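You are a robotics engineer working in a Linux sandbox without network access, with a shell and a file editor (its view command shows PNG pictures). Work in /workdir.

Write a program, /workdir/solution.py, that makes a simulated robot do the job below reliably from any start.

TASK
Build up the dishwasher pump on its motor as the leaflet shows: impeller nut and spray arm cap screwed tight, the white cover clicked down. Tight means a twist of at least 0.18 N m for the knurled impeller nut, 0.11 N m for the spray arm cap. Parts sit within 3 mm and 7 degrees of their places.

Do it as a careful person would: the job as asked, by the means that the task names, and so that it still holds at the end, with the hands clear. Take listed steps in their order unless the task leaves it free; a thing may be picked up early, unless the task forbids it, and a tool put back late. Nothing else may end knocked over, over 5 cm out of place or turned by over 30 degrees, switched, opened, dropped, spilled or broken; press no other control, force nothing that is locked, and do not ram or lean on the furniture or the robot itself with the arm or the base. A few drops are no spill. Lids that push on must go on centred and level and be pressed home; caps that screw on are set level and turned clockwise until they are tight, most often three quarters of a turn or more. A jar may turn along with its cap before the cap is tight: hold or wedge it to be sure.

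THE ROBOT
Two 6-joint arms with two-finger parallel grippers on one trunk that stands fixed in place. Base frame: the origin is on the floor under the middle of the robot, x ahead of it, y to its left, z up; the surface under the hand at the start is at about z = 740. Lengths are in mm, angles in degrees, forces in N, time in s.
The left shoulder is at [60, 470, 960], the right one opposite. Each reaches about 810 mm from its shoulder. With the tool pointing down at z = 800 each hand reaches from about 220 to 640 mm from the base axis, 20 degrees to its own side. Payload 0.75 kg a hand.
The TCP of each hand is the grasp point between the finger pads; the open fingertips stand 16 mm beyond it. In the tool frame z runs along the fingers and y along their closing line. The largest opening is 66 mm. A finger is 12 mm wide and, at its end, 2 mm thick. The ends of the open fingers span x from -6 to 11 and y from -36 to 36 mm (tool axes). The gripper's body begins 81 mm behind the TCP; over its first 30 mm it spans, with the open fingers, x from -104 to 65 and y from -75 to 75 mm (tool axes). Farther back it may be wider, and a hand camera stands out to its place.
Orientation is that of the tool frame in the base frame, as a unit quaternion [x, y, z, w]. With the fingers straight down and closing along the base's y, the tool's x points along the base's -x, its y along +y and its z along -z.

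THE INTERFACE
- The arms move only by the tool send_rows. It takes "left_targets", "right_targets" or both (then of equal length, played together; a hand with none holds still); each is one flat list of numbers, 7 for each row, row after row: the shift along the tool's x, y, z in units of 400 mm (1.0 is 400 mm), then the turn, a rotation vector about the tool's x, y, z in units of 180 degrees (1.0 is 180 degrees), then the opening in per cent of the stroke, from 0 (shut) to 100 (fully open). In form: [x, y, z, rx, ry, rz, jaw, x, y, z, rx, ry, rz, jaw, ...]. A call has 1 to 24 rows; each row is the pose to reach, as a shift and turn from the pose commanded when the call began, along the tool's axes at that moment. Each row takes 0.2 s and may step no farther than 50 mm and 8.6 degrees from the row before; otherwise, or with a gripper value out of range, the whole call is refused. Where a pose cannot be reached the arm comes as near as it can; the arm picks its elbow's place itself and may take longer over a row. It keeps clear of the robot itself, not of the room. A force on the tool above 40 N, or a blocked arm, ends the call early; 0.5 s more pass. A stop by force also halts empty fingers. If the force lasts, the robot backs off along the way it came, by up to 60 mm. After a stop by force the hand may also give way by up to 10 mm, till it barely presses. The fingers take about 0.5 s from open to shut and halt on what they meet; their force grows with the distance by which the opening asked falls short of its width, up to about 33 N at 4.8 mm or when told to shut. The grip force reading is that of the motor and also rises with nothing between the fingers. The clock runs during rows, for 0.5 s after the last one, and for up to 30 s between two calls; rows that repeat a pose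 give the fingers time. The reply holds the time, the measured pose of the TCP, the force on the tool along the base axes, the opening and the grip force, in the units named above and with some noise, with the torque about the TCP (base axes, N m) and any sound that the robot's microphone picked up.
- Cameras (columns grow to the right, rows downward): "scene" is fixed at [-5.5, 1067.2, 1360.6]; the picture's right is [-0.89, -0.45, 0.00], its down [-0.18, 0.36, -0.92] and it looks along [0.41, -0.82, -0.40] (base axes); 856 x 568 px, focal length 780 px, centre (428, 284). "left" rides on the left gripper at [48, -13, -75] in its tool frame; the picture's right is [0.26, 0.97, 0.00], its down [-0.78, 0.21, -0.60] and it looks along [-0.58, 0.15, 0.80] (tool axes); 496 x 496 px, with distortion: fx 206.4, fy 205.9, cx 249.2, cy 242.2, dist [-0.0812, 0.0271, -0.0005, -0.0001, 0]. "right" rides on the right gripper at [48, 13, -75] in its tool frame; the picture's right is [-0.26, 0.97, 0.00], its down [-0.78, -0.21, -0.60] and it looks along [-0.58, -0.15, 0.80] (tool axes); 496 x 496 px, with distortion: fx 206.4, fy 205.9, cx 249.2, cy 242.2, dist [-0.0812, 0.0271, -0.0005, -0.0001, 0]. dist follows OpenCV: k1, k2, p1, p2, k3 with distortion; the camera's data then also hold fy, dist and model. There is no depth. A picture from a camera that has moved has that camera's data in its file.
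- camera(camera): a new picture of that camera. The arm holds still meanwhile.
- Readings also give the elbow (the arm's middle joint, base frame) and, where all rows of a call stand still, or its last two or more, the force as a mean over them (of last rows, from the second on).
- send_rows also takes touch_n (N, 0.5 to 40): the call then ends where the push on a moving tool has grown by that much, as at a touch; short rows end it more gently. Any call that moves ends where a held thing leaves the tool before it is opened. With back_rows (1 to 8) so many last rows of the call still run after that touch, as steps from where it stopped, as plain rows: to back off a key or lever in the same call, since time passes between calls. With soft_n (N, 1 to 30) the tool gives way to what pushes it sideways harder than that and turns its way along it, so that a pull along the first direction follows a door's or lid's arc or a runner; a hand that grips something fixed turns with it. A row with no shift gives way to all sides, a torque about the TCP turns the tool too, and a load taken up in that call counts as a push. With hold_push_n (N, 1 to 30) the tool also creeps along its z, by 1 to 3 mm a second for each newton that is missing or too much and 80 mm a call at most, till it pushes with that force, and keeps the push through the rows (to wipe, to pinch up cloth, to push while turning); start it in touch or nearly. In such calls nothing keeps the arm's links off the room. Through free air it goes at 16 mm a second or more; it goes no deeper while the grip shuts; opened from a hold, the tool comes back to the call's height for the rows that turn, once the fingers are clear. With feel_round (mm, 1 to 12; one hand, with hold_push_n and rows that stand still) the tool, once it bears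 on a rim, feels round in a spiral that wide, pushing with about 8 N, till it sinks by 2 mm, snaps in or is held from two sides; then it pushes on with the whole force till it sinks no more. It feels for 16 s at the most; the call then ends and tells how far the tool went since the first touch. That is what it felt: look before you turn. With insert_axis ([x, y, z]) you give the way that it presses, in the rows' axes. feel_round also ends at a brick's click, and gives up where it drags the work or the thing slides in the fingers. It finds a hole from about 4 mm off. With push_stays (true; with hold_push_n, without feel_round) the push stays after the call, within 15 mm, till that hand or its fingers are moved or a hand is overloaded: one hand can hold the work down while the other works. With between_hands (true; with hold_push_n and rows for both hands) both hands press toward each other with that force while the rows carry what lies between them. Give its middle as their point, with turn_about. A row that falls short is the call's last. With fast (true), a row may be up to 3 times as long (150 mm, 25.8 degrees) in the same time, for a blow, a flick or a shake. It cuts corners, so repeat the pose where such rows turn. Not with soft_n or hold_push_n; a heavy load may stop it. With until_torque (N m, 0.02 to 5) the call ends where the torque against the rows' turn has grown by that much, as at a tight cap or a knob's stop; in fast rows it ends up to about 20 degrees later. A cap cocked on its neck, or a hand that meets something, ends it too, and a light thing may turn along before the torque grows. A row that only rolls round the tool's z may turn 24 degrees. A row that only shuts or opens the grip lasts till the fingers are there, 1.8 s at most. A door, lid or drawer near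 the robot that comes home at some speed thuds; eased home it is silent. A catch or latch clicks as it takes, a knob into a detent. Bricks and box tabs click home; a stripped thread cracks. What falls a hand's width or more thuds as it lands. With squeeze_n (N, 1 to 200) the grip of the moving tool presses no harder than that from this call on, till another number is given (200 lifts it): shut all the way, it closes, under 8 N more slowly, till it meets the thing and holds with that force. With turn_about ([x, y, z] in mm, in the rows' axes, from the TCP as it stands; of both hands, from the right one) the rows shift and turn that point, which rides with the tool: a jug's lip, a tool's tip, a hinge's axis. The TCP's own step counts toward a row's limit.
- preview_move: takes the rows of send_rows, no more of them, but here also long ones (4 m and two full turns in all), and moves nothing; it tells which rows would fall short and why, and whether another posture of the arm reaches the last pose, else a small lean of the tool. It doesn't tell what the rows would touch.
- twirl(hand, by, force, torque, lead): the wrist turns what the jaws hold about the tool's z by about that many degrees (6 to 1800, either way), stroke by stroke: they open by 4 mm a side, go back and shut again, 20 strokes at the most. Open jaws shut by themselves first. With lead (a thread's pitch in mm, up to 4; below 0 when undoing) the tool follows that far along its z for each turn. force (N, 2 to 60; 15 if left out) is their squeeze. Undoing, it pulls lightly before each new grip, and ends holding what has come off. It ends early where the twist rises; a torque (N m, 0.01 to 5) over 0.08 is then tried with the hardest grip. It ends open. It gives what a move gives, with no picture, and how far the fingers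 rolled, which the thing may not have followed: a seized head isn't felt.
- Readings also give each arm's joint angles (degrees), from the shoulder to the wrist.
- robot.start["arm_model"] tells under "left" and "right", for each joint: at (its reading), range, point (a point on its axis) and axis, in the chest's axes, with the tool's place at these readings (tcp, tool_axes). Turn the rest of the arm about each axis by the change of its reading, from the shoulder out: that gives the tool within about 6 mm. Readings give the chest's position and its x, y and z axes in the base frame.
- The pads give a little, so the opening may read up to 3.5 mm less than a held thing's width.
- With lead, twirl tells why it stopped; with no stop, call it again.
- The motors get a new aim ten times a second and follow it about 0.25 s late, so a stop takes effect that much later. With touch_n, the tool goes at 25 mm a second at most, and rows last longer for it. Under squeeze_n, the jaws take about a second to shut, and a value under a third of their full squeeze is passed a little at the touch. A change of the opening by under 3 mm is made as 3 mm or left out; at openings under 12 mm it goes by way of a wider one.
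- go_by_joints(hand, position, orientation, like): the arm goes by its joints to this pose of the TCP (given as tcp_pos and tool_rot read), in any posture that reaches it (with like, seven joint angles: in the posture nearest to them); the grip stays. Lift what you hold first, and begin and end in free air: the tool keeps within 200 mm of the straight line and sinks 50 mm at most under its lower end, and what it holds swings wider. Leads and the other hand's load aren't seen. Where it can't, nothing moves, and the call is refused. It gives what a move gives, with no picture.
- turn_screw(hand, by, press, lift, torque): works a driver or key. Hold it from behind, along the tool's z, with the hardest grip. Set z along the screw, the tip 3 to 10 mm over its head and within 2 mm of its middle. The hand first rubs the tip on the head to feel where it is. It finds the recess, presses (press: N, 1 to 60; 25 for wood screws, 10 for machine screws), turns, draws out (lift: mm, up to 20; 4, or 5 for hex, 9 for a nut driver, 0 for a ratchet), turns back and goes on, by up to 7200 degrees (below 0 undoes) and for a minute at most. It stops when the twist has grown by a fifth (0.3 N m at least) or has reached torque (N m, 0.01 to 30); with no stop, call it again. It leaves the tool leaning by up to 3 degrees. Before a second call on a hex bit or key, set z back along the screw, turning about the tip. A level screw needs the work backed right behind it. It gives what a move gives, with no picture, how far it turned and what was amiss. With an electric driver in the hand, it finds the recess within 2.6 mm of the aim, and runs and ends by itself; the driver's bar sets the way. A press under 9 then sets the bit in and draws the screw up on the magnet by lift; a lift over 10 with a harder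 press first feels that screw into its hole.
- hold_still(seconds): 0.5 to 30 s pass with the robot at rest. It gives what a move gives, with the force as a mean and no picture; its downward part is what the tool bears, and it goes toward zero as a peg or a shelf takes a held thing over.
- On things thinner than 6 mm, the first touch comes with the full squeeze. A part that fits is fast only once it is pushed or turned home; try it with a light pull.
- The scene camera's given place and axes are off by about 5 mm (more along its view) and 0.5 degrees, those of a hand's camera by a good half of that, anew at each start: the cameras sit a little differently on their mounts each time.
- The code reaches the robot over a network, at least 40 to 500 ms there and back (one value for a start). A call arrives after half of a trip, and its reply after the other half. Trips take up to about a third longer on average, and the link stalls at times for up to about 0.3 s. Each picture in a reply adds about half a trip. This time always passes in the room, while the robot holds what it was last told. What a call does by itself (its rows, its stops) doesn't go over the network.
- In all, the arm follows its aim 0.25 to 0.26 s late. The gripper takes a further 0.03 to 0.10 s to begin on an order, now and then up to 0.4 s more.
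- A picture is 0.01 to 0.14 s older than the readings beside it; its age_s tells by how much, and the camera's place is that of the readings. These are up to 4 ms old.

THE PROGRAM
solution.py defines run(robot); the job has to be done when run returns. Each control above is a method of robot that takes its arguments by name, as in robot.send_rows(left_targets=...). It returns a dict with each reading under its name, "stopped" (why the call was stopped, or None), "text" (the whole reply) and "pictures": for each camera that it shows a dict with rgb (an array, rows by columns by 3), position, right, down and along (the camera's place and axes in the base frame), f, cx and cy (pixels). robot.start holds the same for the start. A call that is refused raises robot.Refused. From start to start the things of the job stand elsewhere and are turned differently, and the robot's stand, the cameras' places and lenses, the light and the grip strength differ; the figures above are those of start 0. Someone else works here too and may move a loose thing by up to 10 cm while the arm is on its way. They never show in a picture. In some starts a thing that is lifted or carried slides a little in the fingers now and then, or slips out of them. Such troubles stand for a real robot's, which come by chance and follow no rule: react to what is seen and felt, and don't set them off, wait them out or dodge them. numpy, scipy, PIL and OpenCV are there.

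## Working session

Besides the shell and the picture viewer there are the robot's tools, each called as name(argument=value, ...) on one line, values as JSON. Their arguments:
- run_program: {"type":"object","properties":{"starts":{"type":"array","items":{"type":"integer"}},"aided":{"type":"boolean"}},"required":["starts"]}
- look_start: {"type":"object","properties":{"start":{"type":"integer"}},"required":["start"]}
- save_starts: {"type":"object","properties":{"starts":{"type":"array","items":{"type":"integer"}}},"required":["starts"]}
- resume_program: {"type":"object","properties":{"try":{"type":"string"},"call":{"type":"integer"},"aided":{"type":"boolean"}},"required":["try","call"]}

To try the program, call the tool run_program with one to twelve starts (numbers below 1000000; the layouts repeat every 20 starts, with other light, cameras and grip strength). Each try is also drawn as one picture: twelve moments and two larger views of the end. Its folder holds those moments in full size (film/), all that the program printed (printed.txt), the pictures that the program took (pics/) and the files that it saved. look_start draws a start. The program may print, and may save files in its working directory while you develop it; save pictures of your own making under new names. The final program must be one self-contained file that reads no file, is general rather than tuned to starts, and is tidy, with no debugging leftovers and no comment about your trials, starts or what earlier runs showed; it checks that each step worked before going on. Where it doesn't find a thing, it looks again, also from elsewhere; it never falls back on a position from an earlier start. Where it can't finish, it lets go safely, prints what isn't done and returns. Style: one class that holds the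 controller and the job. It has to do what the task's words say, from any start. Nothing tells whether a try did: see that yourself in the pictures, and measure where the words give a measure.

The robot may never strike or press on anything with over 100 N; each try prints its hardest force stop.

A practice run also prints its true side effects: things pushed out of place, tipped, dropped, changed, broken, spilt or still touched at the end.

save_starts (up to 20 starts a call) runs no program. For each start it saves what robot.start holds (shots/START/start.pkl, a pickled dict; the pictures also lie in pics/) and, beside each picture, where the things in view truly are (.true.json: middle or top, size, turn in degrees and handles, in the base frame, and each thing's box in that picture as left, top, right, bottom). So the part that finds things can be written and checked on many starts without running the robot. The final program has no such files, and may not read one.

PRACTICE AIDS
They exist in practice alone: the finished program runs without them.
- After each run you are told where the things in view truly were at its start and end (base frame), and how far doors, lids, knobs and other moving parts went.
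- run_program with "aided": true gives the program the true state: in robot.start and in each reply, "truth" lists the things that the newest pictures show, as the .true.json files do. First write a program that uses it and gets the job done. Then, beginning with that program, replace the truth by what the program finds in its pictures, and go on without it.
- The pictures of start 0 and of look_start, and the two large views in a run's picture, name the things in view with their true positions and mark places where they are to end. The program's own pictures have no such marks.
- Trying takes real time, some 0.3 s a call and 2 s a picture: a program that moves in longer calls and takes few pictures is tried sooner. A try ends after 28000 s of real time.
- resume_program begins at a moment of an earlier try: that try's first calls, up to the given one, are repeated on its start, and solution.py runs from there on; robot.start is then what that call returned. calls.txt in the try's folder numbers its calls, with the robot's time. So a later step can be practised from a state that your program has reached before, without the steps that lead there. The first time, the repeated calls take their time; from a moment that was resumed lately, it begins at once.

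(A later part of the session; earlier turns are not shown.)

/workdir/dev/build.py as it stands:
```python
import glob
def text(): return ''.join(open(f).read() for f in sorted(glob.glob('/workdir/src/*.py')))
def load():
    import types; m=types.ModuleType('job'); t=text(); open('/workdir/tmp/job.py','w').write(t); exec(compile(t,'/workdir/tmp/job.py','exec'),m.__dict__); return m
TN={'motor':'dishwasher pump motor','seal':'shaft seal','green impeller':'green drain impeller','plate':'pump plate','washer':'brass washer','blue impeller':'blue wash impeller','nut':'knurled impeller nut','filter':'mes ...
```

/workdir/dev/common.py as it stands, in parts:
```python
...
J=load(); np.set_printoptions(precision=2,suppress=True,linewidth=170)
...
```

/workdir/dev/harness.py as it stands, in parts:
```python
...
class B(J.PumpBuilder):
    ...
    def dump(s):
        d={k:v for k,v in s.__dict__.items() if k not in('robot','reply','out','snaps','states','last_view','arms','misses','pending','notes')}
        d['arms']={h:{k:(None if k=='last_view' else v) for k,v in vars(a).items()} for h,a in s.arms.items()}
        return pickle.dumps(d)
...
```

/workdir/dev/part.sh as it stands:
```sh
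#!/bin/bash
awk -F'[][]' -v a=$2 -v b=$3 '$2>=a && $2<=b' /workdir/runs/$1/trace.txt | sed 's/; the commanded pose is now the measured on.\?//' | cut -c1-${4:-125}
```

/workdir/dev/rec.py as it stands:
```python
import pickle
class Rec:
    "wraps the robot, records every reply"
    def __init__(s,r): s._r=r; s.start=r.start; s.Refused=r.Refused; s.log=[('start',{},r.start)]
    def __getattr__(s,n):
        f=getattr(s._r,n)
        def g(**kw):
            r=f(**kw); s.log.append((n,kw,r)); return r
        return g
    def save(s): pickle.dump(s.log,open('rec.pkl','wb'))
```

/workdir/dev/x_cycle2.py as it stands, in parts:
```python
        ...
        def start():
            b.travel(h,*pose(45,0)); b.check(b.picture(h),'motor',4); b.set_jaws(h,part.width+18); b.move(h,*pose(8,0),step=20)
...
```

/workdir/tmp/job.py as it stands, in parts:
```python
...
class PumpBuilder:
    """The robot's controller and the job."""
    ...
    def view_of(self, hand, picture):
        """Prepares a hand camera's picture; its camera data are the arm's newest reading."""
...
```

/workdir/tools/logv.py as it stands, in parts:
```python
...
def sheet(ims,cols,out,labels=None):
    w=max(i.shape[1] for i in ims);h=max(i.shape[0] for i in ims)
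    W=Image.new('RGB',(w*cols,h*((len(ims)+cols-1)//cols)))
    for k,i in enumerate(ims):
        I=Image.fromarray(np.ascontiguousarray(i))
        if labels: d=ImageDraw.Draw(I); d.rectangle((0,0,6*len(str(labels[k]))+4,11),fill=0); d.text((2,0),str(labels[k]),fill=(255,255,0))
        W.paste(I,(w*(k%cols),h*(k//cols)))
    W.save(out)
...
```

```bash
cd /workdir; cat src/e_job.py
```

```text
    # ------------------------------------------------------------------ gripping

    @staticmethod
    def grip_pose(foot, tip_height, heading, lean, aside=0):
        """Tool pose with an upright thing between the pads, and the fingertips this high over its foot."""
        axes = pointing(heading, lean)
        rise = tip_height + 3.8 * np.cos(np.radians(lean)) + 5 * np.sin(np.radians(lean))
        return foot + rise * UP - axes @ [3, aside, 13], axes

    def close_on(self, hand, name, tip_height, width, heading, lean, squeeze, aside=0):
        """Comes down over a thing, keeping an eye on it, and shuts the fingers."""
        def pose(above):
            return self.grip_pose(self.foot(name), tip_height + above, heading, lean, aside)

        clear = top_of(name) - tip_height
        self.travel(hand, *pose(clear + 45))
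        self.check(self.picture(hand), name, 4)
        self.set_jaws(hand, width + 20)
        self.move(hand, *pose(clear + 8), step=25)
        self.check(self.picture(hand), name, 1)
        self.move(hand, *pose(5), step=12)
        self.settle(hand, *pose(0))
        self.set_jaws(hand, 0, squeeze_n=squeeze)
        if not max(width - 5, 1.2) < self.gap(hand) < width + 1.5:
            raise Trouble(f'the fingers did not close on the {name}', name)

    def clearance(self, name, place, axes, gap):
        """Least distance from the hand at this pose to anything but the thing named.

        It is below zero where a finger is across a tray's rim from the thing.
        """
        finger = np.vstack([np.linspace(FINGER_HULLS[0][:4], FINGER_HULLS[0][4:], 6).reshape(-1, 3), FINGER_HULLS[1]])
        finger = finger + [0, gap / 2, 0]
        points = place + np.vstack([finger, finger * [1, -1, 1], BODY]) @ axes.T
        posts = [(self.foot(other), outer, top) for other in self.support if other != name
                 for _, outer, _, top in SHAPES[other].tubes]
        if 'spray arm' in self.support and name != 'spray arm':
            along = turn([0, 0, self.blade])[:, 0]
            posts += [(self.foot('spray arm') + out * along, 17, 16) for out in range(-140, 141, 14)]
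        room = min(np.hypot(np.maximum(np.hypot(*(points - foot)[:, :2].T) - radius, 0),
                            np.maximum(points[:, 2] - foot[2] - top, 0)).min() for foot, radius, top in posts)
        short_of_rim = self.beyond_rim(points[points[:, 2] < RIM]) * np.sign(self.beyond_rim(self.foot(name)))
        return min([room, *(short_of_rim - 4)])

    def plan_grip(self, name, aside, attempt):
        """Heading and lean for taking a part: clear of the others, and within reach at the motor too."""
        part, hand, foot = PARTS[name], PARTS[name].hand, self.foot(name)
        over_motor = np.r_[self.foot('motor')[:2], self.stack_top() + part.grip + 28]
        lean_there = max(8, least_lean(hand, over_motor, self.working_heading(name)))

        def lean(heading):
            return max(lean_there, least_lean(hand, foot + (part.grip + 50) * UP, heading))

        def merit(heading):
            room = min(self.clearance(name, *self.grip_pose(foot, part.grip + above, heading, lean(heading), aside),
                                      part.width + 20) for above in (0, 30, 60))
            return min(room, 10) - abs(heading - wished) / 30 - (lean(heading) - lean_there) / 5

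        wished = bearing(hand, foot) + (0, 0, 45, -45, 90, -90)[attempt % 6]
        heading = self.blade if name == 'spray arm' else max(bearing(hand, foot) + np.arange(-90, 91, 6), key=merit)
        return heading, lean(heading)

    def pick(self, name, attempt):
        part, hand = PARTS[name], PARTS[name].hand
        aside = SHAPES[name].face[0] if name == 'filter' else 0
        if name == 'spray arm':
            place = self.foot(name) + 150 * UP
            self.travel(hand, place, pointing(self.blade, least_lean(hand, place, self.blade)))
            view = self.picture(hand)
            self.check(view, name, 4)
            self.find_blades([view])
        heading, lean = self.plan_grip(name, aside, attempt)
        self.close_on(hand, name, part.grip, part.width, heading, lean, part.squeeze, aside)
        origin, frame = self.tool(hand)
        level = turn([0, 0, heading])
        offset = (self.foot(name) - origin) @ frame
        offset[1] = aside
        if self.support[name] == 'table':
            self.spots[name] = self.foot(name)
        self.support[name], self.attitude[name] = hand, frame.T @ level
        self.forget(name, [*(frame @ offset @ level), 0, 0], [.8, .6, .8, .5, 1])
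        self.move(hand, origin + 35 * UP, frame, step=20, touching=True)
        view = self.picture(hand)
        self.measure(view, [name])
        self.check_hold(view, name)

    def still_held(self, name):
        return self.gap(self.support[name]) > max(PARTS[name].width - 5.5, 1)

    def check_hold(self, view, name):
        """Makes sure that a part is still held; it has to be seen unless the shaft or tower guides it."""
        if not self.still_held(name):
            raise Trouble(f'the {name} slipped out', name)
        off = self.foot(name) - self.place_for(name, PARTS[name].mouth)
        guided = np.hypot(*off[:2]) < 4 and off[2] < -5
        if self.follow(view, name) < SEEN and not guided:
            raise Trouble(f'the {name} sits askew in the fingers', name)

    def watch(self, name, slack):
        """Measures how a part sits in the fingers, and the motor, which may be so many mm off."""
        view = self.picture(self.support[name])
        self.check_hold(view, name)
        self.check(view, 'motor', slack)

    def working_heading(self, name):
        return BLADE_HEADING if name == 'spray arm' else bearing(PARTS[name].hand, self.foot('motor'))

    def carrying_pose(self, name, foot, axes=None):
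        """Tool pose at which a held part has its foot at this place and, given no axes, stands upright."""
        hand = self.support[name]
        (origin, frame), (place, own) = self.tool(hand), self.pose(name)
        offset = (place - origin) @ frame
        if axes is None:
            axis = own[:, 2] @ frame
            ahead = unit(np.cross([0, 1, 0], axis))
            level = turn([0, 0, self.working_heading(name)])
            for lean in range(7):
                axes = level @ turn([0, -lean, 0]) @ np.array([ahead, np.cross(axis, ahead), axis])
                if stretch(hand, foot - axes @ offset, axes) <= REACH + 8:
                    break
            else:
                raise Trouble(f'the {name} cannot be brought there as it sits in the fingers', name)
        return foot - axes @ offset, axes

    def let_go(self, hand, spread=10):
        """Opens the fingers a little and lifts them clear."""
        self.set_jaws(hand, self.gap(hand) + spread + 3)
        place, axes = self.tool(hand)
        self.move(hand, place + 8 * UP, axes, touching=True)
        self.move(hand, place + 20 * UP, axes)
        self.rise(hand)

    def put_back(self, name):
        """Sets a held part down where it lay."""
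        part, hand, spot = PARTS[name], PARTS[name].hand, self.spots[name]
        heading = self.blade if name == 'spray arm' else bearing(hand, spot)
        axes = turn([0, 0, heading]) @ self.attitude[name].T
        self.travel(hand, *self.carrying_pose(name, spot + 30 * UP, axes))
        for height in range(20, -3, -3):
            place, _ = self.carrying_pose(name, spot + height * UP, axes)
            place[2] = max(place[2], spot[2] + part.grip + 14)
            self.move(hand, place, axes, touching=True)
            if self.tool(hand)[0][2] > place[2] + 4:
                break
        self.lay(name, spot, 5)
        self.let_go(hand)

    # ------------------------------------------------------------------ the motor

    def stack_top(self):
        return max(self.foot(name)[2] + top_of(name) for name in ['motor'] + self.on_motor())

    def best_stand(self):
        """Where between the trays both hands get at the motor best, one of them upright."""
        here = self.foot('motor')
        left, right = ([spot[1] for name, spot in self.spots.items() if PARTS[name].hand == hand] for hand in HANDS)
        if len(left) < 3 or len(right) < 3:
            return here
        front = sorted(spot[0] for spot in self.spots.values())[1] - 25
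        lane = np.arange(max(right) + 140, min(left) - 122, 6)

        def cost(place):
            near, far = sorted(stretch(hand, place + 190 * UP, pointing(0, 0)) for hand in HANDS)
            way = np.linalg.norm(place - here)
            return max(near, 560) + max(far, 590) / 3 + (way > 0) * (8 + .05 * way)

        return min([here] + [np.array([x, y, TABLE]) for x in np.arange(front, here[0], 10) for y in lane], key=cost)

    def drag(self, hand, way):
        """Slides what a hand grips along the table; the soft arm has to be aimed well ahead of it."""
        aim, axes = self.tool(hand)
        end, ahead = aim + way, unit(way)
        for _ in range(60):
            place = self.tool(hand)[0]
            rest = (end - place) * [1, 1, 0]
            if rest @ ahead < 3 or np.linalg.norm(aim - place) > 60 or self.gap(hand) < 5:
                break
            aim = aim + np.clip(rest - ahead * max(rest @ ahead - 8, 0), -8, 8)
            self.move(hand, aim, axes, touching=True)

    def bring_motor(self):
        """Slides the motor, held low on its shaft, to where the hands can work on it."""
        height = max([64] + [PARTS[name].seat + top_of(name) + 3 for name in self.on_motor()])
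        if height > 100 or np.linalg.norm(self.foot('motor') - self.stand) < 20:
            return
        goal = self.best_stand()
        for _ in range(4):
            here = self.foot('motor')
            if np.linalg.norm(goal - here) < 12:
                self.stand = here
                return
            hand = self.nearest_hand(here)
            self.take_turn(hand)
            self.close_on(hand, 'motor', height, 10, bearing(hand, here), least_lean(hand, here + 135 * UP), 200)
            here, start = self.foot('motor'), self.tool(hand)[0]
            self.drag(hand, goal - here)
            self.lay('motor', here + self.tool(hand)[0] - start, 3)
            self.let_go(hand, 20)
            self.set_jaws(hand, STROKE)
            self.check(self.picture(hand), 'motor', 3)
        raise Trouble('the motor does not come along', 'motor')

    # ------------------------------------------------------------------ fitting

    def place_for(self, name, height):
        return np.r_[self.foot(PARTS[name].onto)[:2], TABLE + height]

    def lower(self, name, height, axes=None):
        """Moves a held part over its place, with its foot this high.  Gives what it then misses by."""
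        self.move(self.support[name], *self.carrying_pose(name, self.place_for(name, height), axes),
                  step=15, touching=axes is not None)
        self.watch(name, .3)
        return self.foot(name) - self.place_for(name, height)

    def sink(self, name, heights, axes):
        """Lowers a held part through these heights till it catches.  Gives how high its foot then is."""
        for height in heights:
            for extra in (0, 2, 4):
                miss = self.lower(name, height - extra, axes)[2] - extra
                if miss < 2.2 or self.reply[self.support[name] + '_contact_force'][2] > 4:
                    break
            if miss > 2.2:
                break
        return height + miss

    def insert(self, name):
        """Carries the held part to the motor and down over the shaft or tower.

        A part that catches when it is well on slides the rest of the way once it is let go.
        """
        part, hand = PARTS[name], PARTS[name].hand
        top = self.stack_top() - TABLE
        self.travel(hand, *self.carrying_pose(name, self.place_for(name, top + 20)))
        self.watch(name, 4)
        if part.mouth < top - 10:
            self.lower(name, top + 5)
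        heights = sorted({max(part.mouth - depth, part.let_go) for depth in (2, 7, 16, 99)}, reverse=True)
        well_on = part.mouth - (.5 if name in THREADS else 6)
        for _ in range(4):
            self.lower(name, part.mouth + 9)
            for _ in range(3):
                if np.hypot(*self.lower(name, part.mouth + 3)[:2]) < 1:
                    break
            axes = self.carrying_pose(name, self.place_for(name, part.mouth))[1]
            if self.sink(name, heights, axes) < well_on:
                return
        raise Trouble(f'the {name} does not go on', name)

    def check_seat(self, hand, name, height):
        """Makes sure that a part sits this high on the motor."""
        self.set_on_motor(name, height)
        self.set_jaws(hand, STROKE)
        view = self.picture(hand)
        self.check(view, 'motor', 1.5)
        there, best = self.fit_of(view, name), self.follow(view, name)
        miss = np.linalg.norm(self.foot(name) - self.foot('motor') - height * UP)
        if best < SEEN or (miss > 3 and there < .6 * best):
            raise Trouble(f'the {name} is not on its seat', name)
        if miss > 2:
            self.set_on_motor(name, height)

    def unsettle_cover(self, lift):
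        """Allows that the loose cover has shifted, with all that is on it."""
        riders = [name for name in self.on_motor() if 'cover' in (name, PARTS[name].onto)]
        for way, spread in enumerate((1.5, 1.5, lift)):
            slots = [self.slot[name][way] for name in riders]
            self.cov[np.ix_(slots, slots)] += spread ** 2

    def centre_cover(self, hand):
        """Shifts the loose cover onto the motor's axis, by its tower or the uppermost part on that."""
        name = self.on_motor()[-1]
        for other in self.done[list(PARTS).index('filter'):]:
            self.set_on_motor(other, PARTS[other].seat)
        self.loosen('filter', [1, 1, 0, 0, 0])
        self.unsettle_cover(.5)
        for side, slack in ((-60, 4), (60, 1), (0, 0)):
            axes = pointing(bearing(hand, self.foot('motor')) + side, 0)
            self.travel(hand, np.r_[self.foot('motor')[:2], self.safe_height(hand)] + 70 * axes[:, 0], axes)
            self.check(self.picture(hand), 'motor', slack)
        self.close_on(hand, name, PARTS[name].grip, PARTS[name].width, self.blade, 0, 200)
        place, axes = self.tool(hand)
        for _ in range(6):
            self.move(hand, place + 6 * UP, axes, touching=True)
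            self.unsettle_cover(2)
            self.check(self.picture(hand), 'motor', 0)
            offset = (self.foot('cover') - self.foot('motor')) * [1, 1, 0]
            if np.linalg.norm(offset) < .7:
                break
            place = place - .8 * offset
        self.move(hand, np.r_[self.tool(hand)[0][:2], place[2] - 1], axes, touching=True)
        self.let_go(hand)

    def press_cover(self, hand):
        """Pushes on the cover with a fingertip on each side of its tower, giving way to side forces."""
        place, axes = self.grip_pose(self.foot('cover'), 62, self.blade, 0)
        self.travel(hand, place, axes, step=25)
        for _ in range(22):
            force = np.array(self.reply[hand + '_contact_force'])
            if self.clicked or force[2] > 35:
                break
            place = place + np.r_[.15 * force[:2] * (force[2] > 8), -3]
            self.move(hand, place, axes, touching=True)
        self.relax(hand)
        self.rise(hand)

    def click_down(self):
        """Presses the cover till it snaps, which it does only when it is centred."""
        hand = self.nearest_hand(self.foot('motor'))
        self.take_turn(hand)
        self.travel(hand, *self.grip_pose(self.foot('cover'), 135, self.blade, 0))
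        view = self.picture(hand)
        self.check(view, 'motor', 4)
        if 'spray arm' in self.done:
            self.find_blades([view])
        for attempt in range(4):
            if attempt:
                self.centre_cover(hand)
            self.press_cover(hand)
            if self.clicked:
                self.unsettle_cover(1)
                return self.set_on_motor('cover', PARTS['cover'].seat)
        raise Trouble('the cover does not click')

    def grip_on_axis(self, hand, name, place, axes, squeezes):
        """Takes hold of a threaded part, anew if the tool is off its axis and would swing it around."""
        for _ in range(4):
            self.set_jaws(hand, PARTS[name].width + 18)
            self.settle(hand, place, axes)
            self.set_jaws(hand, 0, squeeze_n=squeezes[0])
            if np.hypot(*(self.tool(hand)[0] - place)[:2]) < 1.1:
                break
        for squeeze in squeezes[1:]:
            self.set_jaws(hand, 0, squeeze_n=squeeze)
        if abs(self.gap(hand) - PARTS[name].width + 1) > 4:
            raise Trouble(f'the fingers did not close on the {name}', name)

    def stroke(self, hand, name, firm, pose):
        """Grips a threaded part and turns it.  Gives whether its twist ended the stroke.

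        A firm stroke is short and slow, and after its stop it gives the part a few degrees more.
        """
        squeezes, twist = THREADS[name][firm]
        self.grip_on_axis(hand, name, *pose, squeezes)
        place, axes = self.tool(hand)
        self.move(hand, place - 2.5 * UP, axes, touching=True)
        stopped = self.send(hand, np.arange(1, 25) * (2 if firm else 12), until_torque=twist)
        tight = 'torque grew' in (stopped or '')
        if stopped and not tight and 'left the tool' not in stopped:
            raise Trouble(stopped, name)
        if tight and firm:
            self.relax(hand)
            self.send(hand, np.arange(1, 5) * 1.5, until_torque=1.3 * twist)
        self.set_jaws(hand, PARTS[name].width + 18)
        return tight

    def screw(self, name):
        """Runs a part down its thread, then turns it till two firm strokes in a row end on its twist."""
        part, hand = PARTS[name], self.nearest_hand(self.foot('motor'))
        arm, heading = self.arms[hand], bearing(hand, self.foot('motor'))

        def pose(above, roll):
            return np.r_[self.foot(name)[:2], TABLE + part.seat + part.grip + 19.5 + above], pointing(heading + roll, 0)

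        self.take_turn(hand)
        self.travel(hand, *pose(45, 0))
        self.check(self.picture(hand), 'motor', 4)
        self.set_jaws(hand, part.width + 18)
        self.move(hand, *pose(8, 0), step=20)
        firm, stops = False, 0
        for _ in range(20):
            self.drive(hand, np.r_[arm.joints[:5], -140])
            self.doubt(name, 1.5)
            self.check(self.picture(hand), 'motor', 1)
            stopped = self.stroke(hand, name, firm, pose(0, 140))
            stops = stops + 1 if stopped and firm else 0
            if stops == 2 or part.onto == 'cover' and not self.clicked:
                break
            firm = stopped
        self.rise(hand)
        self.drive(hand, np.r_[arm.joints[:5], 0])
        if part.onto == 'cover' and not self.clicked:
            raise Trouble('the cover came loose')
        if stops < 2:
            raise Trouble(f'the {name} does not get tight', name)
        self.check_seat(hand, name, part.seat)

    def fit(self, name, attempt):
        """Does what is left to do to get a part in place."""
        part, hand = PARTS[name], PARTS[name].hand
        for thing in ('motor', name):
            if thing not in self.support:
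                self.search(thing)
        self.bring_motor()
        if self.support[name] != 'motor' or self.foot(name)[2] > TABLE + (part.let_go if name in THREADS else part.seat) + 3:
            self.take_turn(hand)
            self.pick(name, attempt)
            self.insert(name)
            if name == 'spray arm':
                self.blade = BLADE_HEADING
            height = part.let_go if name in THREADS else part.seat
            self.set_on_motor(name, height)
            self.let_go(hand)
            self.check_seat(hand, name, height)
        if 'cover' in self.on_motor() and not self.clicked:
            self.click_down()
        if name in THREADS:
            self.screw(name)

    # ------------------------------------------------------------------ the job

    def free_hands(self):
        """Puts down what a hand holds, opens the fingers and lifts them clear."""
        for hand in HANDS:
            name = self.held(hand)
            if name:
                self.relax(hand)
                if self.still_held(name):
                    self.put_back(name)
                else:
                    self.lay(name, self.foot(name), 50)
            if self.arms[hand].jaw == 0:
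                self.let_go(hand)
            self.rise(hand)

    def recover(self, trouble):
        """Gets back to free hands, with every thing at a known place."""
        held = [self.held(hand) for hand in HANDS]
        self.free_hands()
        for name in ('motor', *PARTS):
            if name in (trouble.lost, *held) or (name == 'motor' and name not in self.support):
                self.search(name)

    def complete(self, name):
        """Fits a part, starting over whenever a step goes wrong."""
        trouble = None
        for attempt in range(ATTEMPTS):
            try:
                if trouble:
                    self.recover(trouble)
                self.fit(name, attempt)
                return self.done.append(name)
            except Trouble as new:
                print(f'{name}: {new}')
                trouble = new
        raise Trouble(f'the {name} could not be fitted')

    def run(self):
        try:
            self.survey()
            for name in PARTS:
                self.complete(name)
        except Trouble as trouble:
            print(f'Giving up: {trouble}')
        try:
            self.free_hands()
            for hand in HANDS:
                self.station(hand, *PARK)
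        except Trouble as trouble:
            print(f'The hands are not parked: {trouble}')
        left = [name for name in PARTS if name not in self.done]
        print('Not done: ' + ', '.join(left) if left else 'The pump is built up.')


def run(robot):
    PumpBuilder(robot).run()
```

```bash
cd /workdir; dev/part.sh 057_start93 355 470 150; cat dev/t14.py; cat dev/harness.py
```

```text
[355]   0.3 0.1 143.4 t0.3 (0 0 143 t0) .63 m.68 g25.0 Fz0
[357]   -0.1 0.3 130.5 t0.3 (-1 1 130 t0) .60 m.73 g25.0 Fz1 ->132
[359]   -0.3 0.8 125.0 t0.3 (-1 1 124 t0) .60 m.73 g25.0 Fz1 ->126
[361]   -0.0 -0.0 120.4 t0.2 (0 0 119 t0) .62 m.72 g25.0 Fz1 ->121
[363]   -0.0 -0.4 120.4 t0.1 (0 0 119 t0) .63 m.73 g25.0 Fz0 ->118
[368] check_seat left nut 118.5
[371]   0.1 -0.6 119.6 t0.1 (-1 0 119 t0) .63 m.72 g66.0 Fz-1
[371] screw nut
[381]   -0.1 -0.3 120.0 t0.1 (-1 0 119 t0) .52 m.75 g65.6 Fz-1
[387]   -0.0 -0.4 119.9 t0.1 (-1 0 119 t0) .07 m.25 g43.5 Fz-0
[387] TROUBLE the motor is not where it was
[388] search motor
[396]   387.3 -52.2 -0.0 t0.0 (393 -57 0 t0) .77 m.77 g65.6 Fz-1
[396] found 387.3 -52.2 -0.0 t0.0 (393 -57 0 t0)
[396] screw nut
[398]   -0.3 -0.3 120.4 t0.4 (-1 0 119 t0) .50 m.76 g65.6 Fz1
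[404]   -0.3 -0.3 120.4 t0.4 (-1 0 119 t0) .07 m.27 g43.5 Fz-1
[404] TROUBLE the motor is not where it was
[405] search motor
[413]   387.0 -52.4 -0.0 t0.0 (393 -57 0 t0) .78 m.78 g65.6 Fz-2
[413] found 387.0 -52.4 -0.0 t0.0 (393 -57 0 t0)
[413] screw nut
[415]   -0.5 -0.3 120.9 t0.5 (-1 0 119 t0) .46 m.76 g65.6 Fz1
[421]   -0.5 -0.3 120.9 t0.5 (-1 0 119 t0) .06 m.33 g43.5 Fz-2
[428]    shut 21.4 tool miss [ 1.2 -0.2  3. ] F [0.8, 0.2, 0.2]
[437]    shut 21.4 tool miss [ 1.5 -0.1  2.9] F [-0.5, -2.0, 0.7]
[446]    shut 21.4 tool miss [1.7 0.  2.8] F [0.3, 1.0, 0.6]
[455]    shut 21.8 tool miss [1.6 0.  2.9] F [0.7, -1.4, 0.1]
[457]   STOP stopped in row 12 (right hand): the torque grew by the amount asked[]
[457]    stroke 125 T [0.04, -0.14, -0.18] F [-2.6, -2.0, -0.3] [ -1.5  -3.7 135.9] gap 21.6 yaw 116.0
[461]   -0.7 -1.6 124.6 t1.9 (0 0 119 t0) .35 m.38 g43.5 Fz1
[468]    shut 21.4 tool miss [0.5 2.  3.7] F [2.3, 4.2, -0.2]
from common import *
def resurvey(run,verbose=()):
    L=pickle.load(open(f'/workdir/runs/{run}/rec.pkl','rb')); b=J.PumpBuilder(types.SimpleNamespace(start=L[0][2])); V={h:[] for h in J.HANDS}; last=None
    for c,k,r in L[1:]:
        if c=='camera':
            h=k['camera']; b.reply=last; V[h].append(b.view_of(h,r['pictures'][h]))
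            if len(V['left'])==4: break
        else: last=r
    for h in reversed(J.HANDS):
        views=V[h]; b.calibrate_mount(views)
        names=[n for n in J.PARTS if J.PARTS[n].hand==h]+['motor']*('motor' not in b.support)
        for n in sorted(names,key=lambda n:(J.SHAPES[n].colour in('pale','black'),-J.radius_of(n))):
            if n in verbose:
                keep=b.state.copy(),b.cov.copy(),dict(b.support)
                for i,v in enumerate(views):
                    for p in b.candidates(v,n)[:4]:
                        b.lay(n,p,40); o=b.outline(v,n)
                        if len(o.points)>=12: print(i,p,'share %.2f'%o.share,b.colour_fits(v,n),'fit %.2f'%b.match(v,b.draw(v,n,o),np.diag([1,1,1,0,0,0]),2)[1])
                b.state,b.cov,b.support=keep
            if not b.find(n,views): print(run,'MISSING',n)
        for v in views: b.measure(v)
    return b,V
if __name__=='__main__':
    b,V=resurvey(sys.argv[1],sys.argv[2:])
    h=J.PARTS[sys.argv[2]].hand if len(sys.argv)>2 and sys.argv[2] in J.PARTS else 'right'
    sheet([np.clip(v.image,0,255).astype(np.uint8)[::-1,::-1] for v in V[h]],4,'/workdir/tmp/s.png',list(range(4)))
"practice harness: logs, compares with the truth where there is one"
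import sys, pickle, traceback, time; sys.path[:0]=['/workdir/dev']
import numpy as np, build
from build import TN
from rec import Rec
np.set_printoptions(precision=1,suppress=True,linewidth=200)
J=build.load()
class B(J.PumpBuilder):
    out=None; verbose=False
    def say(s,*a): print(f"[{len(s.robot.log)-1}]",*a,file=s.out,flush=True)
    def truth(s,name):
        T=[t for t in (s.robot.log[-1][2].get('truth') or []) if t['name']==TN[name]]
        if not T: return None
        return min(T,key=lambda t:np.linalg.norm(np.r_[t['centre'][:2],t['foot_top_z'][0]]-s.foot(name)))
    def show(s,name,hand='left'):
        if name not in s.support: return name+' lost'
        p,R=s.pose(name); m=s.foot('motor') if 'motor' in s.support else np.zeros(3); t=s.truth(name); tm=s.truth('motor') if 'motor' in s.support else None
        if name=='motor': m=np.zeros(3); tm=dict(centre=[0,0])
        o="%.1f %.1f %.1f t%.1f"%(*(p-m)[:2],p[2]-740,np.degrees(np.arccos(R[2,2])))
        if t and tm: o+=f" ({t['centre'][0]-tm['centre'][0]:.0f} {t['centre'][1]-tm['centre'][1]:.0f} {t['foot_top_z'][0]-740:.0f} t{t['tilt']})"
        return o
    def picture(s,hand):
        s.flush(); v=super().picture(hand); v.call=len(s.robot.log)-1; s.pending=v; return v
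    def flush(s):
        v=s.pending; s.pending=None
        if v is None or not s.cur or s.cur not in s.support: return
        f=lambda n:('%.2f'%s.fit_of(v,n))[1:] if n in s.support else '-'
        s.say(' ',s.show(s.cur),f(s.cur),'m'+f(s.landmark('motor')),'g%.1f'%s.gap(v.hand),'Fz%.0f'%s.reply[v.hand+'_contact_force'][2],*s.notes); s.notes=[]
        s.snaps[v.call]=(s.state.copy(),dict(s.support),dict(s.attitude),v.hand,v.joints,v.gap,s.cur)
    def follow(s,view,name):
        p=s.foot(name); f0=s.fit_of(view,name); f=super().follow(view,name)
        if (p!=s.foot(name)).any(): s.notes.append(f'SHIFT{s.foot(name)-p}{f0:.2f}>{f:.2f}')
        return f
    def call(s,control,**k):
        s.flush(); r=super().call(control,**k); h=[l for l in s.reply['text'].splitlines() if 'heard' in l or 'short' in l or 'reach' in l]
        if r or h: s.say('  STOP',(r or '')[:110],h)
        s.states[len(s.robot.log)-1]=s.dump()
        if s.verbose and s.cur:
            hd=k.get('hand') or ('left' if 'left_targets' in k else 'right'); t=s.truth(s.cur); s.say('      ',control[:4],s.reply[hd+'_tcp_pos'],s.reply[hd+'_contact_force'],s.reply[hd+'_wrist_torque'],s.gap(hd),t and (t['centre'],t['foot_top_z'],t['tilt'],t['yaw']))
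        return r
    def send(s,hand,rolls,**k):
        q=s.arms[hand].joints[5]; r=super().send(hand,rolls,**k)
        if 'until_torque' in k: s.say('   stroke',round(s.arms[hand].joints[5]-q),'T',s.reply[hand+'_wrist_torque'],'F',s.reply[hand+'_contact_force'],s.tool(hand)[0]-s.foot('motor'),'gap',s.gap(hand),'yaw',(s.truth(s.cur) or {}).get('yaw'))
        elif k: s.say('   shut',s.gap(hand),'tool miss',s.tool(hand)[0]-s.goal,'F',s.reply[hand+'_contact_force'])
        return r
    def move(s,hand,place,axes,**k):
        s.goal=place; super().move(hand,place,axes,**k); s.misses.append((len(s.robot.log)-1,hand,k,(s.tool(hand)[0]-place)@J.turn([0,0,J.bearing(hand,place)]),s.arms[hand].trim.copy(),J.stretch(hand,place,axes)))
    def dump(s):
        d={k:v for k,v in s.__dict__.items() if k not in('robot','reply','out','snaps','states','last_view','arms','misses','pending','notes')}
        d['arms']={h:{k:(None if k=='last_view' else v) for k,v in vars(a).items()} for h,a in s.arms.items()}
        return pickle.dumps(d)
    def restore(s,run,call):
        d=pickle.loads(pickle.load(open(f'/workdir/runs/{run}/dbg.pkl','rb'))['states'][call]); d['arms']={h:J.Record(**a) for h,a in d['arms'].items()}; s.__dict__.update(d)
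def traced(name):
    def f(s,*a,**k):
        s.flush()
        if name=='lower': s.notes.append(f'->{a[1]:.0f}')
        elif name in('bring_motor','best_stand') or name=='click_down' and s.clicked: pass
        elif name=='close_on': s.say(name,a[0],'head %.0f lean %.0f'%(a[4],a[5]))
        elif name not in('cover_offset','let_go','insert','fit','recover'): s.say(name,*[x if not isinstance(x,float) else round(x,1) for x in a if isinstance(x,(str,int,float))])
        if name in('pick','screw'): s.cur=a[0]
        if name in('centre_cover','click_down'): s.cur='cover'
        if name=='search' or name=='close_on' and s.cur!='cover': s.cur=a[name=='close_on']
        try: r=getattr(J.PumpBuilder,name)(s,*a,**k)
        except J.Trouble as e:
            if not hasattr(e,'said'): e.said=1; s.flush(); s.say('TROUBLE',e); print(len(s.robot.log)-1,end=' ')
            raise
        s.flush()
        if name=='roll': s.say('   q6',s.arms[a[0]].joints[5].round(),s.reply[a[0]+'_wrist_torque'],s.reply[a[0]+'_contact_force'],s.tool(a[0])[0]-s.foot('motor'),s.show(s.cur))
        if name=='best_stand' and np.linalg.norm(r-s.foot('motor'))>8: s.say('drag',s.foot('motor'),'->',r)
        if name in('centre_cover','press_cover'): s.say('   cover',s.show('cover'))
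        if name=='search': s.say('found',s.show(a[0]))
        if name=='pick' and a[0]=='spray arm': s.say('blade',s.blade)
        return r
    setattr(B,name,f)
for n in 'survey search close_on pick let_go best_stand bring_motor insert lower check_seat press_cover click_down centre_cover screw roll put_back recover fit'.split():
    if hasattr(J.PumpBuilder,n): traced(n)
def make(robot,call=None):
    r=Rec(robot)
    if call is None: b=B(r)
    else: r.log=[('-',{},{})]*call+r.log; b=B.__new__(B); b.robot=r; b.reply=r.start
    b.out=open('trace.txt','w'); b.cur=None; b.snaps={}; b.pending=None; b.notes=[]; b.misses=[]; b.states={}; return b
def finish(b):
    b.flush(); b.robot.save(); pickle.dump(dict(snaps=b.snaps,misses=b.misses,states=b.states,mounts={h:a.mount for h,a in b.arms.items()}),open('dbg.pkl','wb')); print('calls',len(b.robot.log),'clock',b.reply['clock'],'cpu',round(time.process_time()))
def run(robot,job=None,call=None):
    b=make(robot,call)
    try: (job or B.run)(b)
    except J.Trouble: pass
    except Exception: print(traceback.format_exc()[-900:])
    finally: finish(b)

def resume(robot,run_,call,prepare=None,attempts=3,done=(),state=None):
    "goes on with the job from the belief that an earlier try had after that call"
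    def job(b):
        b.restore(run_,state or call); skip=list(b.done)+list(done); b.done=[]; J.ATTEMPTS=attempts; b.states[call]=b.dump()
        B.survey=lambda s:None; real=B.complete; B.complete=lambda s,n: s.done.append(n) if n in skip else real(s,n)
        if prepare: prepare(b)
        b.run()
    run(robot,job,call)
```

```bash
cd /workdir; export OMP_NUM_THREADS=1; python dev/t14.py 057_start94 seal 2>&1 | tail -40; ls runs/057_start94 runs/057_start94/pics | head -40
```

```text
057_start94 MISSING plate
0 [367.25 213.5 ] share 1.00 False fit 0.59
0 [436.  213.5] share 1.00 False fit 0.46
0 [ 752.25 -171.5 ] share 1.00 False fit 0.27
0 [379.75 303.5 ] share 0.51 False fit 0.21
1 [601. 246.] share 1.00 False fit 0.49
1 [ 414.75 -159.  ] share 0.93 False fit 0.43
1 [ 417.25 -152.75] share 0.88 True fit 0.37
1 [ 413.5 -166.5] share 0.90 False fit 0.29
2 [603.5  244.75] share 1.00 False fit 0.51
2 [438.5 213.5] share 0.54 False fit 0.59
2 [611.   384.75] share 0.41 False fit 0.25
2 [492.25  68.5 ] share 0.65 False fit 0.36
3 [367.25 213.5 ] share 1.00 False fit 0.64
3 [603.5 246. ] share 1.00 False fit 0.49
3 [388.5  407.25] share 1.00 False fit 0.40
3 [611.   242.25] share 1.00 False fit 0.28
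057_start94 MISSING seal
runs/057_start94:
calls.txt
dbg.pkl
film
film.png
pics
printed.txt
rec.pkl
solution.py
trace.txt

runs/057_start94/pics:
000_left.json
000_left.png
000_right.json
000_right.png
000_scene.json
000_scene.png
003_right.json
003_right.png
006_right.json
006_right.png
011_right.json
011_right.png
014_right.json
014_right.png
020_left.json
020_left.png
023_left.json
023_left.png
028_left.json
028_left.png
031_left.json
031_left.png
039_left.json
039_left.png
043_left.json
043_left.png
045_left.json
045_left.png
```

View /workdir/tmp/s.png

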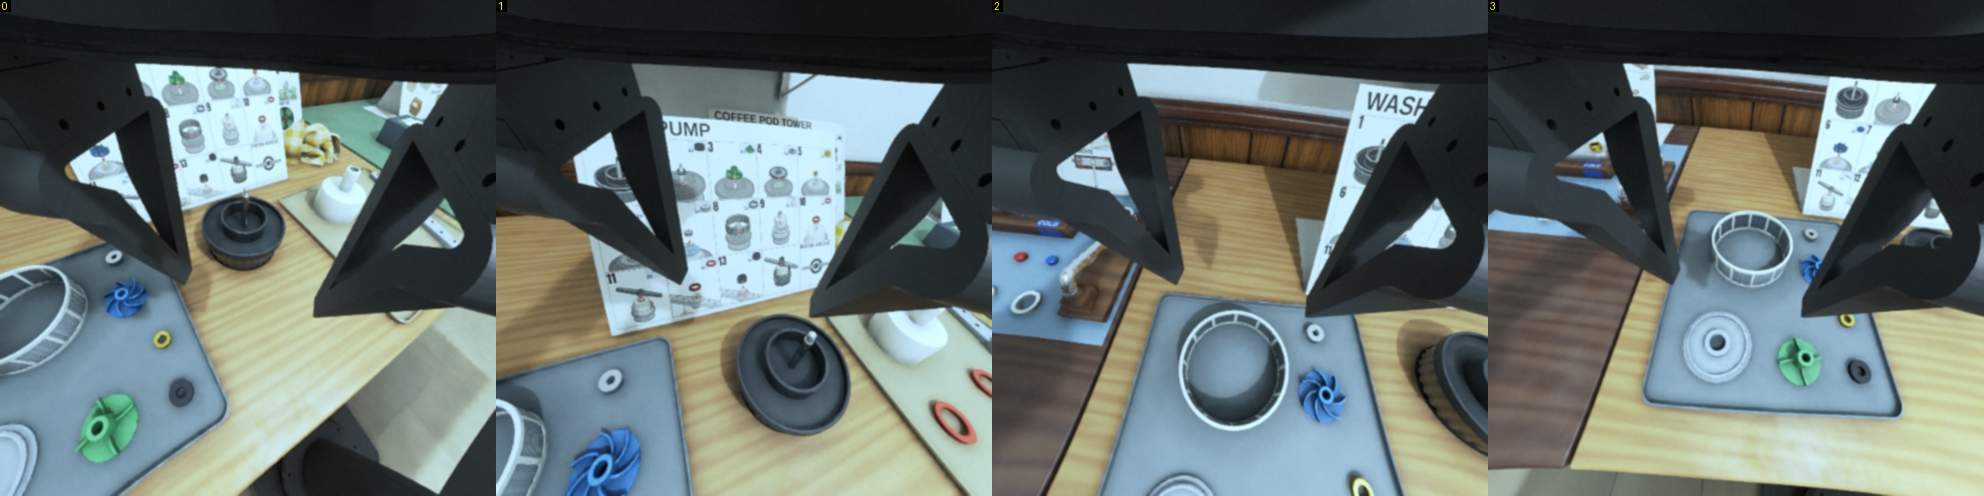

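```bash
cd /workdir; export OMP_NUM_THREADS=1; cat dev/common.py; ls runs | wc -l; for d in runs/*; do [ -f $d/rec.pkl ] && echo -n "$(basename $d) "; done; ls shots 2>/dev/null | head; cat dev/build.py
```

```text
import sys; sys.path[:0]=['/workdir/dev','/workdir/tools']
from build import *; from logv import *; import time, types, cv2
J=load(); np.set_printoptions(precision=2,suppress=True,linewidth=170)
def survey(s):
    P=rec(f'017_start{s}'); S=pickle.load(open(f'/workdir/runs/017_start{s}/rec.pkl','rb'))[0][2]
    b=J.PumpBuilder(types.SimpleNamespace(start=S)); V=[]; T={}
    for p in P:
        b.reply=p['last']; V.append(b.view_of(p['hand'],p))
        for t in p['truth'] or []: T[(t['name'],tuple(t['centre']))]=t
    for h in J.HANDS: b.calibrate_mount([v for v in V if v.hand==h][:3])
    G={n:[np.r_[t['centre'][:2],t['foot_top_z'][0],t['yaw']] for t in T.values() if t['name']==TN[n]] for n in TN}
    return b,V,G
def overlay(b,v,names,scale=2,poses=None):
    im=cv2.resize(np.clip(v.image,0,255).astype(np.uint8),None,fx=scale,fy=scale,interpolation=cv2.INTER_CUBIC)
    for n in names:
        o=b.outline(v,n)
        if len(o.points):
            for u in b.draw(v,n,o).pixels: cv2.circle(im,tuple((((u+.5)*scale-.5)*16).astype(int)),12,(255,0,255),-1,cv2.LINE_AA,4)
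    return im
def crop(b,v,n,size=300,marks=True,pose=None,pad=1.15):
    o=b.outline(v,n)
    if len(o.points)<3: return np.zeros((size,size,3),np.uint8)
    uv=b.draw(v,n,o).pixels; lo=uv.min(0);hi=uv.max(0);c=(lo+hi)/2;s=max(hi-lo)/2*pad+5; k=size/(2*s); org=c-s
    M=np.array([[1/k,0,org[0]-.5+.5/k],[0,1/k,org[1]-.5+.5/k]])
    im=cv2.warpAffine(np.clip(v.image,0,255).astype(np.uint8),M,(size,size),flags=cv2.INTER_CUBIC|cv2.WARP_INVERSE_MAP)
    if J.SHAPES[n].colour=='black': im=((im/255.)**.6*255).astype(np.uint8)
    if marks:
        for u in uv: cv2.circle(im,tuple((((u-org+.5)*k-.5)*16).astype(int)),14,(255,0,255),-1,cv2.LINE_AA,4)
    return im[::-1,::-1]
class Run:
    def __init__(s,run):
        s.L=pickle.load(open(f'/workdir/runs/{run}/rec.pkl','rb')); s.D=pickle.load(open(f'/workdir/runs/{run}/dbg.pkl','rb'))
        s.b=J.PumpBuilder.__new__(J.PumpBuilder)
    def view(s,call,after=True):
        b=s.b; k=max(c for c in s.D['states'] if c<call); d=pickle.loads(s.D['states'][k]); d['arms']={h:J.Record(**a) for h,a in d['arms'].items()}; b.__dict__.update(d); b.reply=s.L[k][2]
        h=s.L[call][1]['camera']
        if after and call in s.D['snaps']: st,b.support,b.attitude,_,_,_,s.cur=s.D['snaps'][call]; b.state=st.copy()
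        return b.view_of(h,s.L[call][2]['pictures'][h])
    def truth(s,call,n): return [t for t in s.L[call][2].get('truth') or [] if t['name']==TN[n]]
91
017_start20 017_start21 017_start22 017_start23 017_start24 017_start25 017_start26 017_start27 017_start28 017_start29 018_start8 019_start28 020_start28 021_start28 022_start8 023_start8 024_start8 025_start8 026_start8 027_start8 028_start8 029_start8 030_start8 031_start8 032_start8 033_start8 034_start8 035_start8 036_start8 037_start8 038_start8 039_start0 040_start0 041_start0 042_start0 043_start0 044_start0 045_start0 046_start0 047_start1 047_start13 048_start13 049_start13 050_start44 050_start51 052_start62 052_start63 052_start65 052_start66 053_start67 053_start68 053_start70 053_start72 053_start78 053_start83 054_start72 054_start73 054_start74 054_start75 054_start76 054_start77 054_start79 054_start81 055_start79 056_start72 057_start79 057_start80 057_start84 057_start89 057_start91 057_start93 057_start94 057_start98 0
1
10
11
12
13
14
15
16
17
import glob
def text(): return ''.join(open(f).read() for f in sorted(glob.glob('/workdir/src/*.py')))
def load():
    import types; m=types.ModuleType('job'); t=text(); open('/workdir/tmp/job.py','w').write(t); exec(compile(t,'/workdir/tmp/job.py','exec'),m.__dict__); return m
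TN={'motor':'dishwasher pump motor','seal':'shaft seal','green impeller':'green drain impeller','plate':'pump plate','washer':'brass washer','blue impeller':'blue wash impeller','nut':'knurled impeller nut','filter':'mesh filter','cover':'pump cover','lower ring':'red bearing ring','upper ring':'red bearing ring','spray arm':'spray arm','cap':'spray arm cap'}
```

```bash
cd /workdir; export OMP_NUM_THREADS=1; cat > dev/t23.py <<'E'
"colours of all things in the survey pictures, with white references"
from common import *
import glob,os
def views_of(run):
    L=pickle.load(open(f'/workdir/runs/{run}/rec.pkl','rb'))
    if L[0][0]=='-': return None
    b=J.PumpBuilder(types.SimpleNamespace(start=L[0][2])); V={h:[] for h in J.HANDS}; last=None; T={}
    for c,k,r in L[1:]:
        if c=='camera':
            h=k['camera']; b.reply=last; V[h].append(b.view_of(h,r['pictures'][h]))
            for t in r.get('truth') or []: T[(t['name'],tuple(np.round(np.array(t['centre'][:2])/20)))]=t
            if len(V['left'])==4: break
        else: last=r
    return b,V,T,L[0][2]
if __name__=='__main__':
    out={}
    for d in sorted(glob.glob('/workdir/runs/0[45]*')):
        run=os.path.basename(d)
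        if not os.path.exists(d+'/rec.pkl') or run.split('_')[1] in [k.split('_')[1] for k in out]: continue
        x=views_of(run)
        if not x or len(x[1]['left'])<4 or len(x[1]['right'])!=4: continue
        L=pickle.load(open(d+'/rec.pkl','rb')); n=[i for i,(c,k,r) in enumerate(L) if c=='camera'][7]
        pickle.dump(L[:n+1],open(f'/workdir/tmp/sv_{run}.pkl','wb')); out[run]=1
    print(list(out))
E
python dev/t23.py; du -sh tmp; df -h /workdir | tail -1; ls shots
```

```text
['040_start0', '047_start1', '047_start13', '050_start44', '050_start51', '052_start62', '052_start63', '052_start65', '052_start66', '053_start67', '053_start68', '053_start70', '053_start72', '053_start78', '053_start83', '054_start73', '054_start74', '054_start75', '054_start76', '054_start77', '054_start79', '054_start81', '057_start80', '057_start84', '057_start89', '057_start91', '057_start93', '057_start94', '057_start98']
277M	tmp
/dev/vda        252G   12G   70G  14% /
0
1
10
11
12
13
14
15
16
17
18
19
2
3
4
5
6
7
8
9
```

save_starts(starts=[900,901,902,903,904,905,906,907,908,909,910,911,912,913,914,915,916,917,918,919])

```text
shots/900: start.pkl, pics/000_scene.true.json, pics/000_right.true.json, pics/000_left.true.json
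shots/901: start.pkl, pics/000_scene.true.json, pics/000_right.true.json, pics/000_left.true.json
shots/902: start.pkl, pics/000_scene.true.json, pics/000_right.true.json, pics/000_left.true.json
shots/903: start.pkl, pics/000_scene.true.json, pics/000_right.true.json, pics/000_left.true.json
shots/904: start.pkl, pics/000_scene.true.json, pics/000_right.true.json, pics/000_left.true.json
shots/905: start.pkl, pics/000_scene.true.json, pics/000_right.true.json, pics/000_left.true.json
shots/906: start.pkl, pics/000_scene.true.json, pics/000_right.true.json, pics/000_left.true.json
shots/907: start.pkl, pics/000_scene.true.json, pics/000_right.true.json, pics/000_left.true.json
shots/908: start.pkl, pics/000_scene.true.json, pics/000_right.true.json, pics/000_left.true.json
shots/909: start.pkl, pics/000_scene.true.json, pics/000_right.true.json, pics/000_left.true.json
shots/910: start.pkl, pics/000_scene.true.json, pics/000_right.true.json, pics/000_left.true.json
shots/911: start.pkl, pics/000_scene.true.json, pics/000_right.true.json, pics/000_left.true.json
shots/912: start.pkl, pics/000_scene.true.json, pics/000_right.true.json, pics/000_left.true.json
shots/913: start.pkl, pics/000_scene.true.json, pics/000_right.true.json, pics/000_left.true.json
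shots/914: start.pkl, pics/000_scene.true.json, pics/000_right.true.json, pics/000_left.true.json
shots/915: start.pkl, pics/000_scene.true.json, pics/000_right.true.json, pics/000_left.true.json
shots/916: start.pkl, pics/000_scene.true.json, pics/000_right.true.json, pics/000_left.true.json
shots/917: start.pkl, pics/000_scene.true.json, pics/000_right.true.json, pics/000_left.true.json
shots/918: start.pkl, pics/000_scene.true.json, pics/000_right.true.json, pics/000_left.true.json
shots/919: start.pkl, pics/000_scene.true.json, pics/000_right.true.json, pics/000_left.true.json
```

save_starts(starts=[920,921,922,923,924,925,926,927,928,929,930,931,932,933,934,935,936,937,938,939])

```text
shots/920: start.pkl, pics/000_scene.true.json, pics/000_right.true.json, pics/000_left.true.json
shots/921: start.pkl, pics/000_scene.true.json, pics/000_right.true.json, pics/000_left.true.json
shots/922: start.pkl, pics/000_scene.true.json, pics/000_right.true.json, pics/000_left.true.json
shots/923: start.pkl, pics/000_scene.true.json, pics/000_right.true.json, pics/000_left.true.json
shots/924: start.pkl, pics/000_scene.true.json, pics/000_right.true.json, pics/000_left.true.json
shots/925: start.pkl, pics/000_scene.true.json, pics/000_right.true.json, pics/000_left.true.json
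shots/926: start.pkl, pics/000_scene.true.json, pics/000_right.true.json, pics/000_left.true.json
shots/927: start.pkl, pics/000_scene.true.json, pics/000_right.true.json, pics/000_left.true.json
shots/928: start.pkl, pics/000_scene.true.json, pics/000_right.true.json, pics/000_left.true.json
shots/929: start.pkl, pics/000_scene.true.json, pics/000_right.true.json, pics/000_left.true.json
shots/930: start.pkl, pics/000_scene.true.json, pics/000_right.true.json, pics/000_left.true.json
shots/931: start.pkl, pics/000_scene.true.json, pics/000_right.true.json, pics/000_left.true.json
shots/932: start.pkl, pics/000_scene.true.json, pics/000_right.true.json, pics/000_left.true.json
shots/933: start.pkl, pics/000_scene.true.json, pics/000_right.true.json, pics/000_left.true.json
shots/934: start.pkl, pics/000_scene.true.json, pics/000_right.true.json, pics/000_left.true.json
shots/935: start.pkl, pics/000_scene.true.json, pics/000_right.true.json, pics/000_left.true.json
shots/936: start.pkl, pics/000_scene.true.json, pics/000_right.true.json, pics/000_left.true.json
shots/937: start.pkl, pics/000_scene.true.json, pics/000_right.true.json, pics/000_left.true.json
shots/938: start.pkl, pics/000_scene.true.json, pics/000_right.true.json, pics/000_left.true.json
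shots/939: start.pkl, pics/000_scene.true.json, pics/000_right.true.json, pics/000_left.true.json
```

```bash
cd /workdir; export OMP_NUM_THREADS=1; python - <<'E'
import pickle,sys,numpy as np
sys.path[:0]=['dev','tools']
from common import *
ims=[];lab=[]
for s in list(range(900,940)):
    S=pickle.load(open(f'shots/{s}/start.pkl','rb'))
    ims.append(cv2.resize(S['pictures']['left']['rgb'][::-1,::-1].copy(),(248,248),interpolation=cv2.INTER_AREA)); lab.append(s)
sheet(ims,8,'tmp/s.png',lab)
E
cat shots/900/pics/000_left.true.json | head -c 900
```

```text
{"time_s": 0.0, "things": [{"name": "dishwasher pump motor", "centre": [613.0, -53.0, 801.0], "size": [140.0, 140.0, 123.0], "yaw": 12.0, "tilt": 0, "foot_top_z": [740.0, 863.0], "box": [116, 234, 181, 312]}, {"name": "shaft seal", "centre": [410.0, 107.0, 748.0], "size": [28.0, 28.0, 9.0], "yaw": -90.0, "tilt": 0, "foot_top_z": [744.0, 753.0], "box": [234, 167, 253, 187]}, {"name": "green drain impeller", "centre": [420.0, 187.0, 758.0], "size": [58.0, 58.0, 29.0], "yaw": -90.0, "tilt": 0, "foot_top_z": [744.0, 773.0], "box": [273, 173, 312, 210]}, {"name": "pump plate", "centre": [435.0, 297.0, 750.0], "size": [92.0, 92.0, 13.0], "yaw": -90.0, "tilt": 0, "foot_top_z": [744.0, 757.0], "box": [323, 184, 379, 231]}, {"name": "brass washer", "centre": [480.0, 107.0, 748.0], "size": [22.0, 22.0, 8.0], "yaw": -90.0, "tilt": 0, "foot_top_z": [744.0, 752.0], "box": [229, 209, 242, 222]}, {"nam
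```

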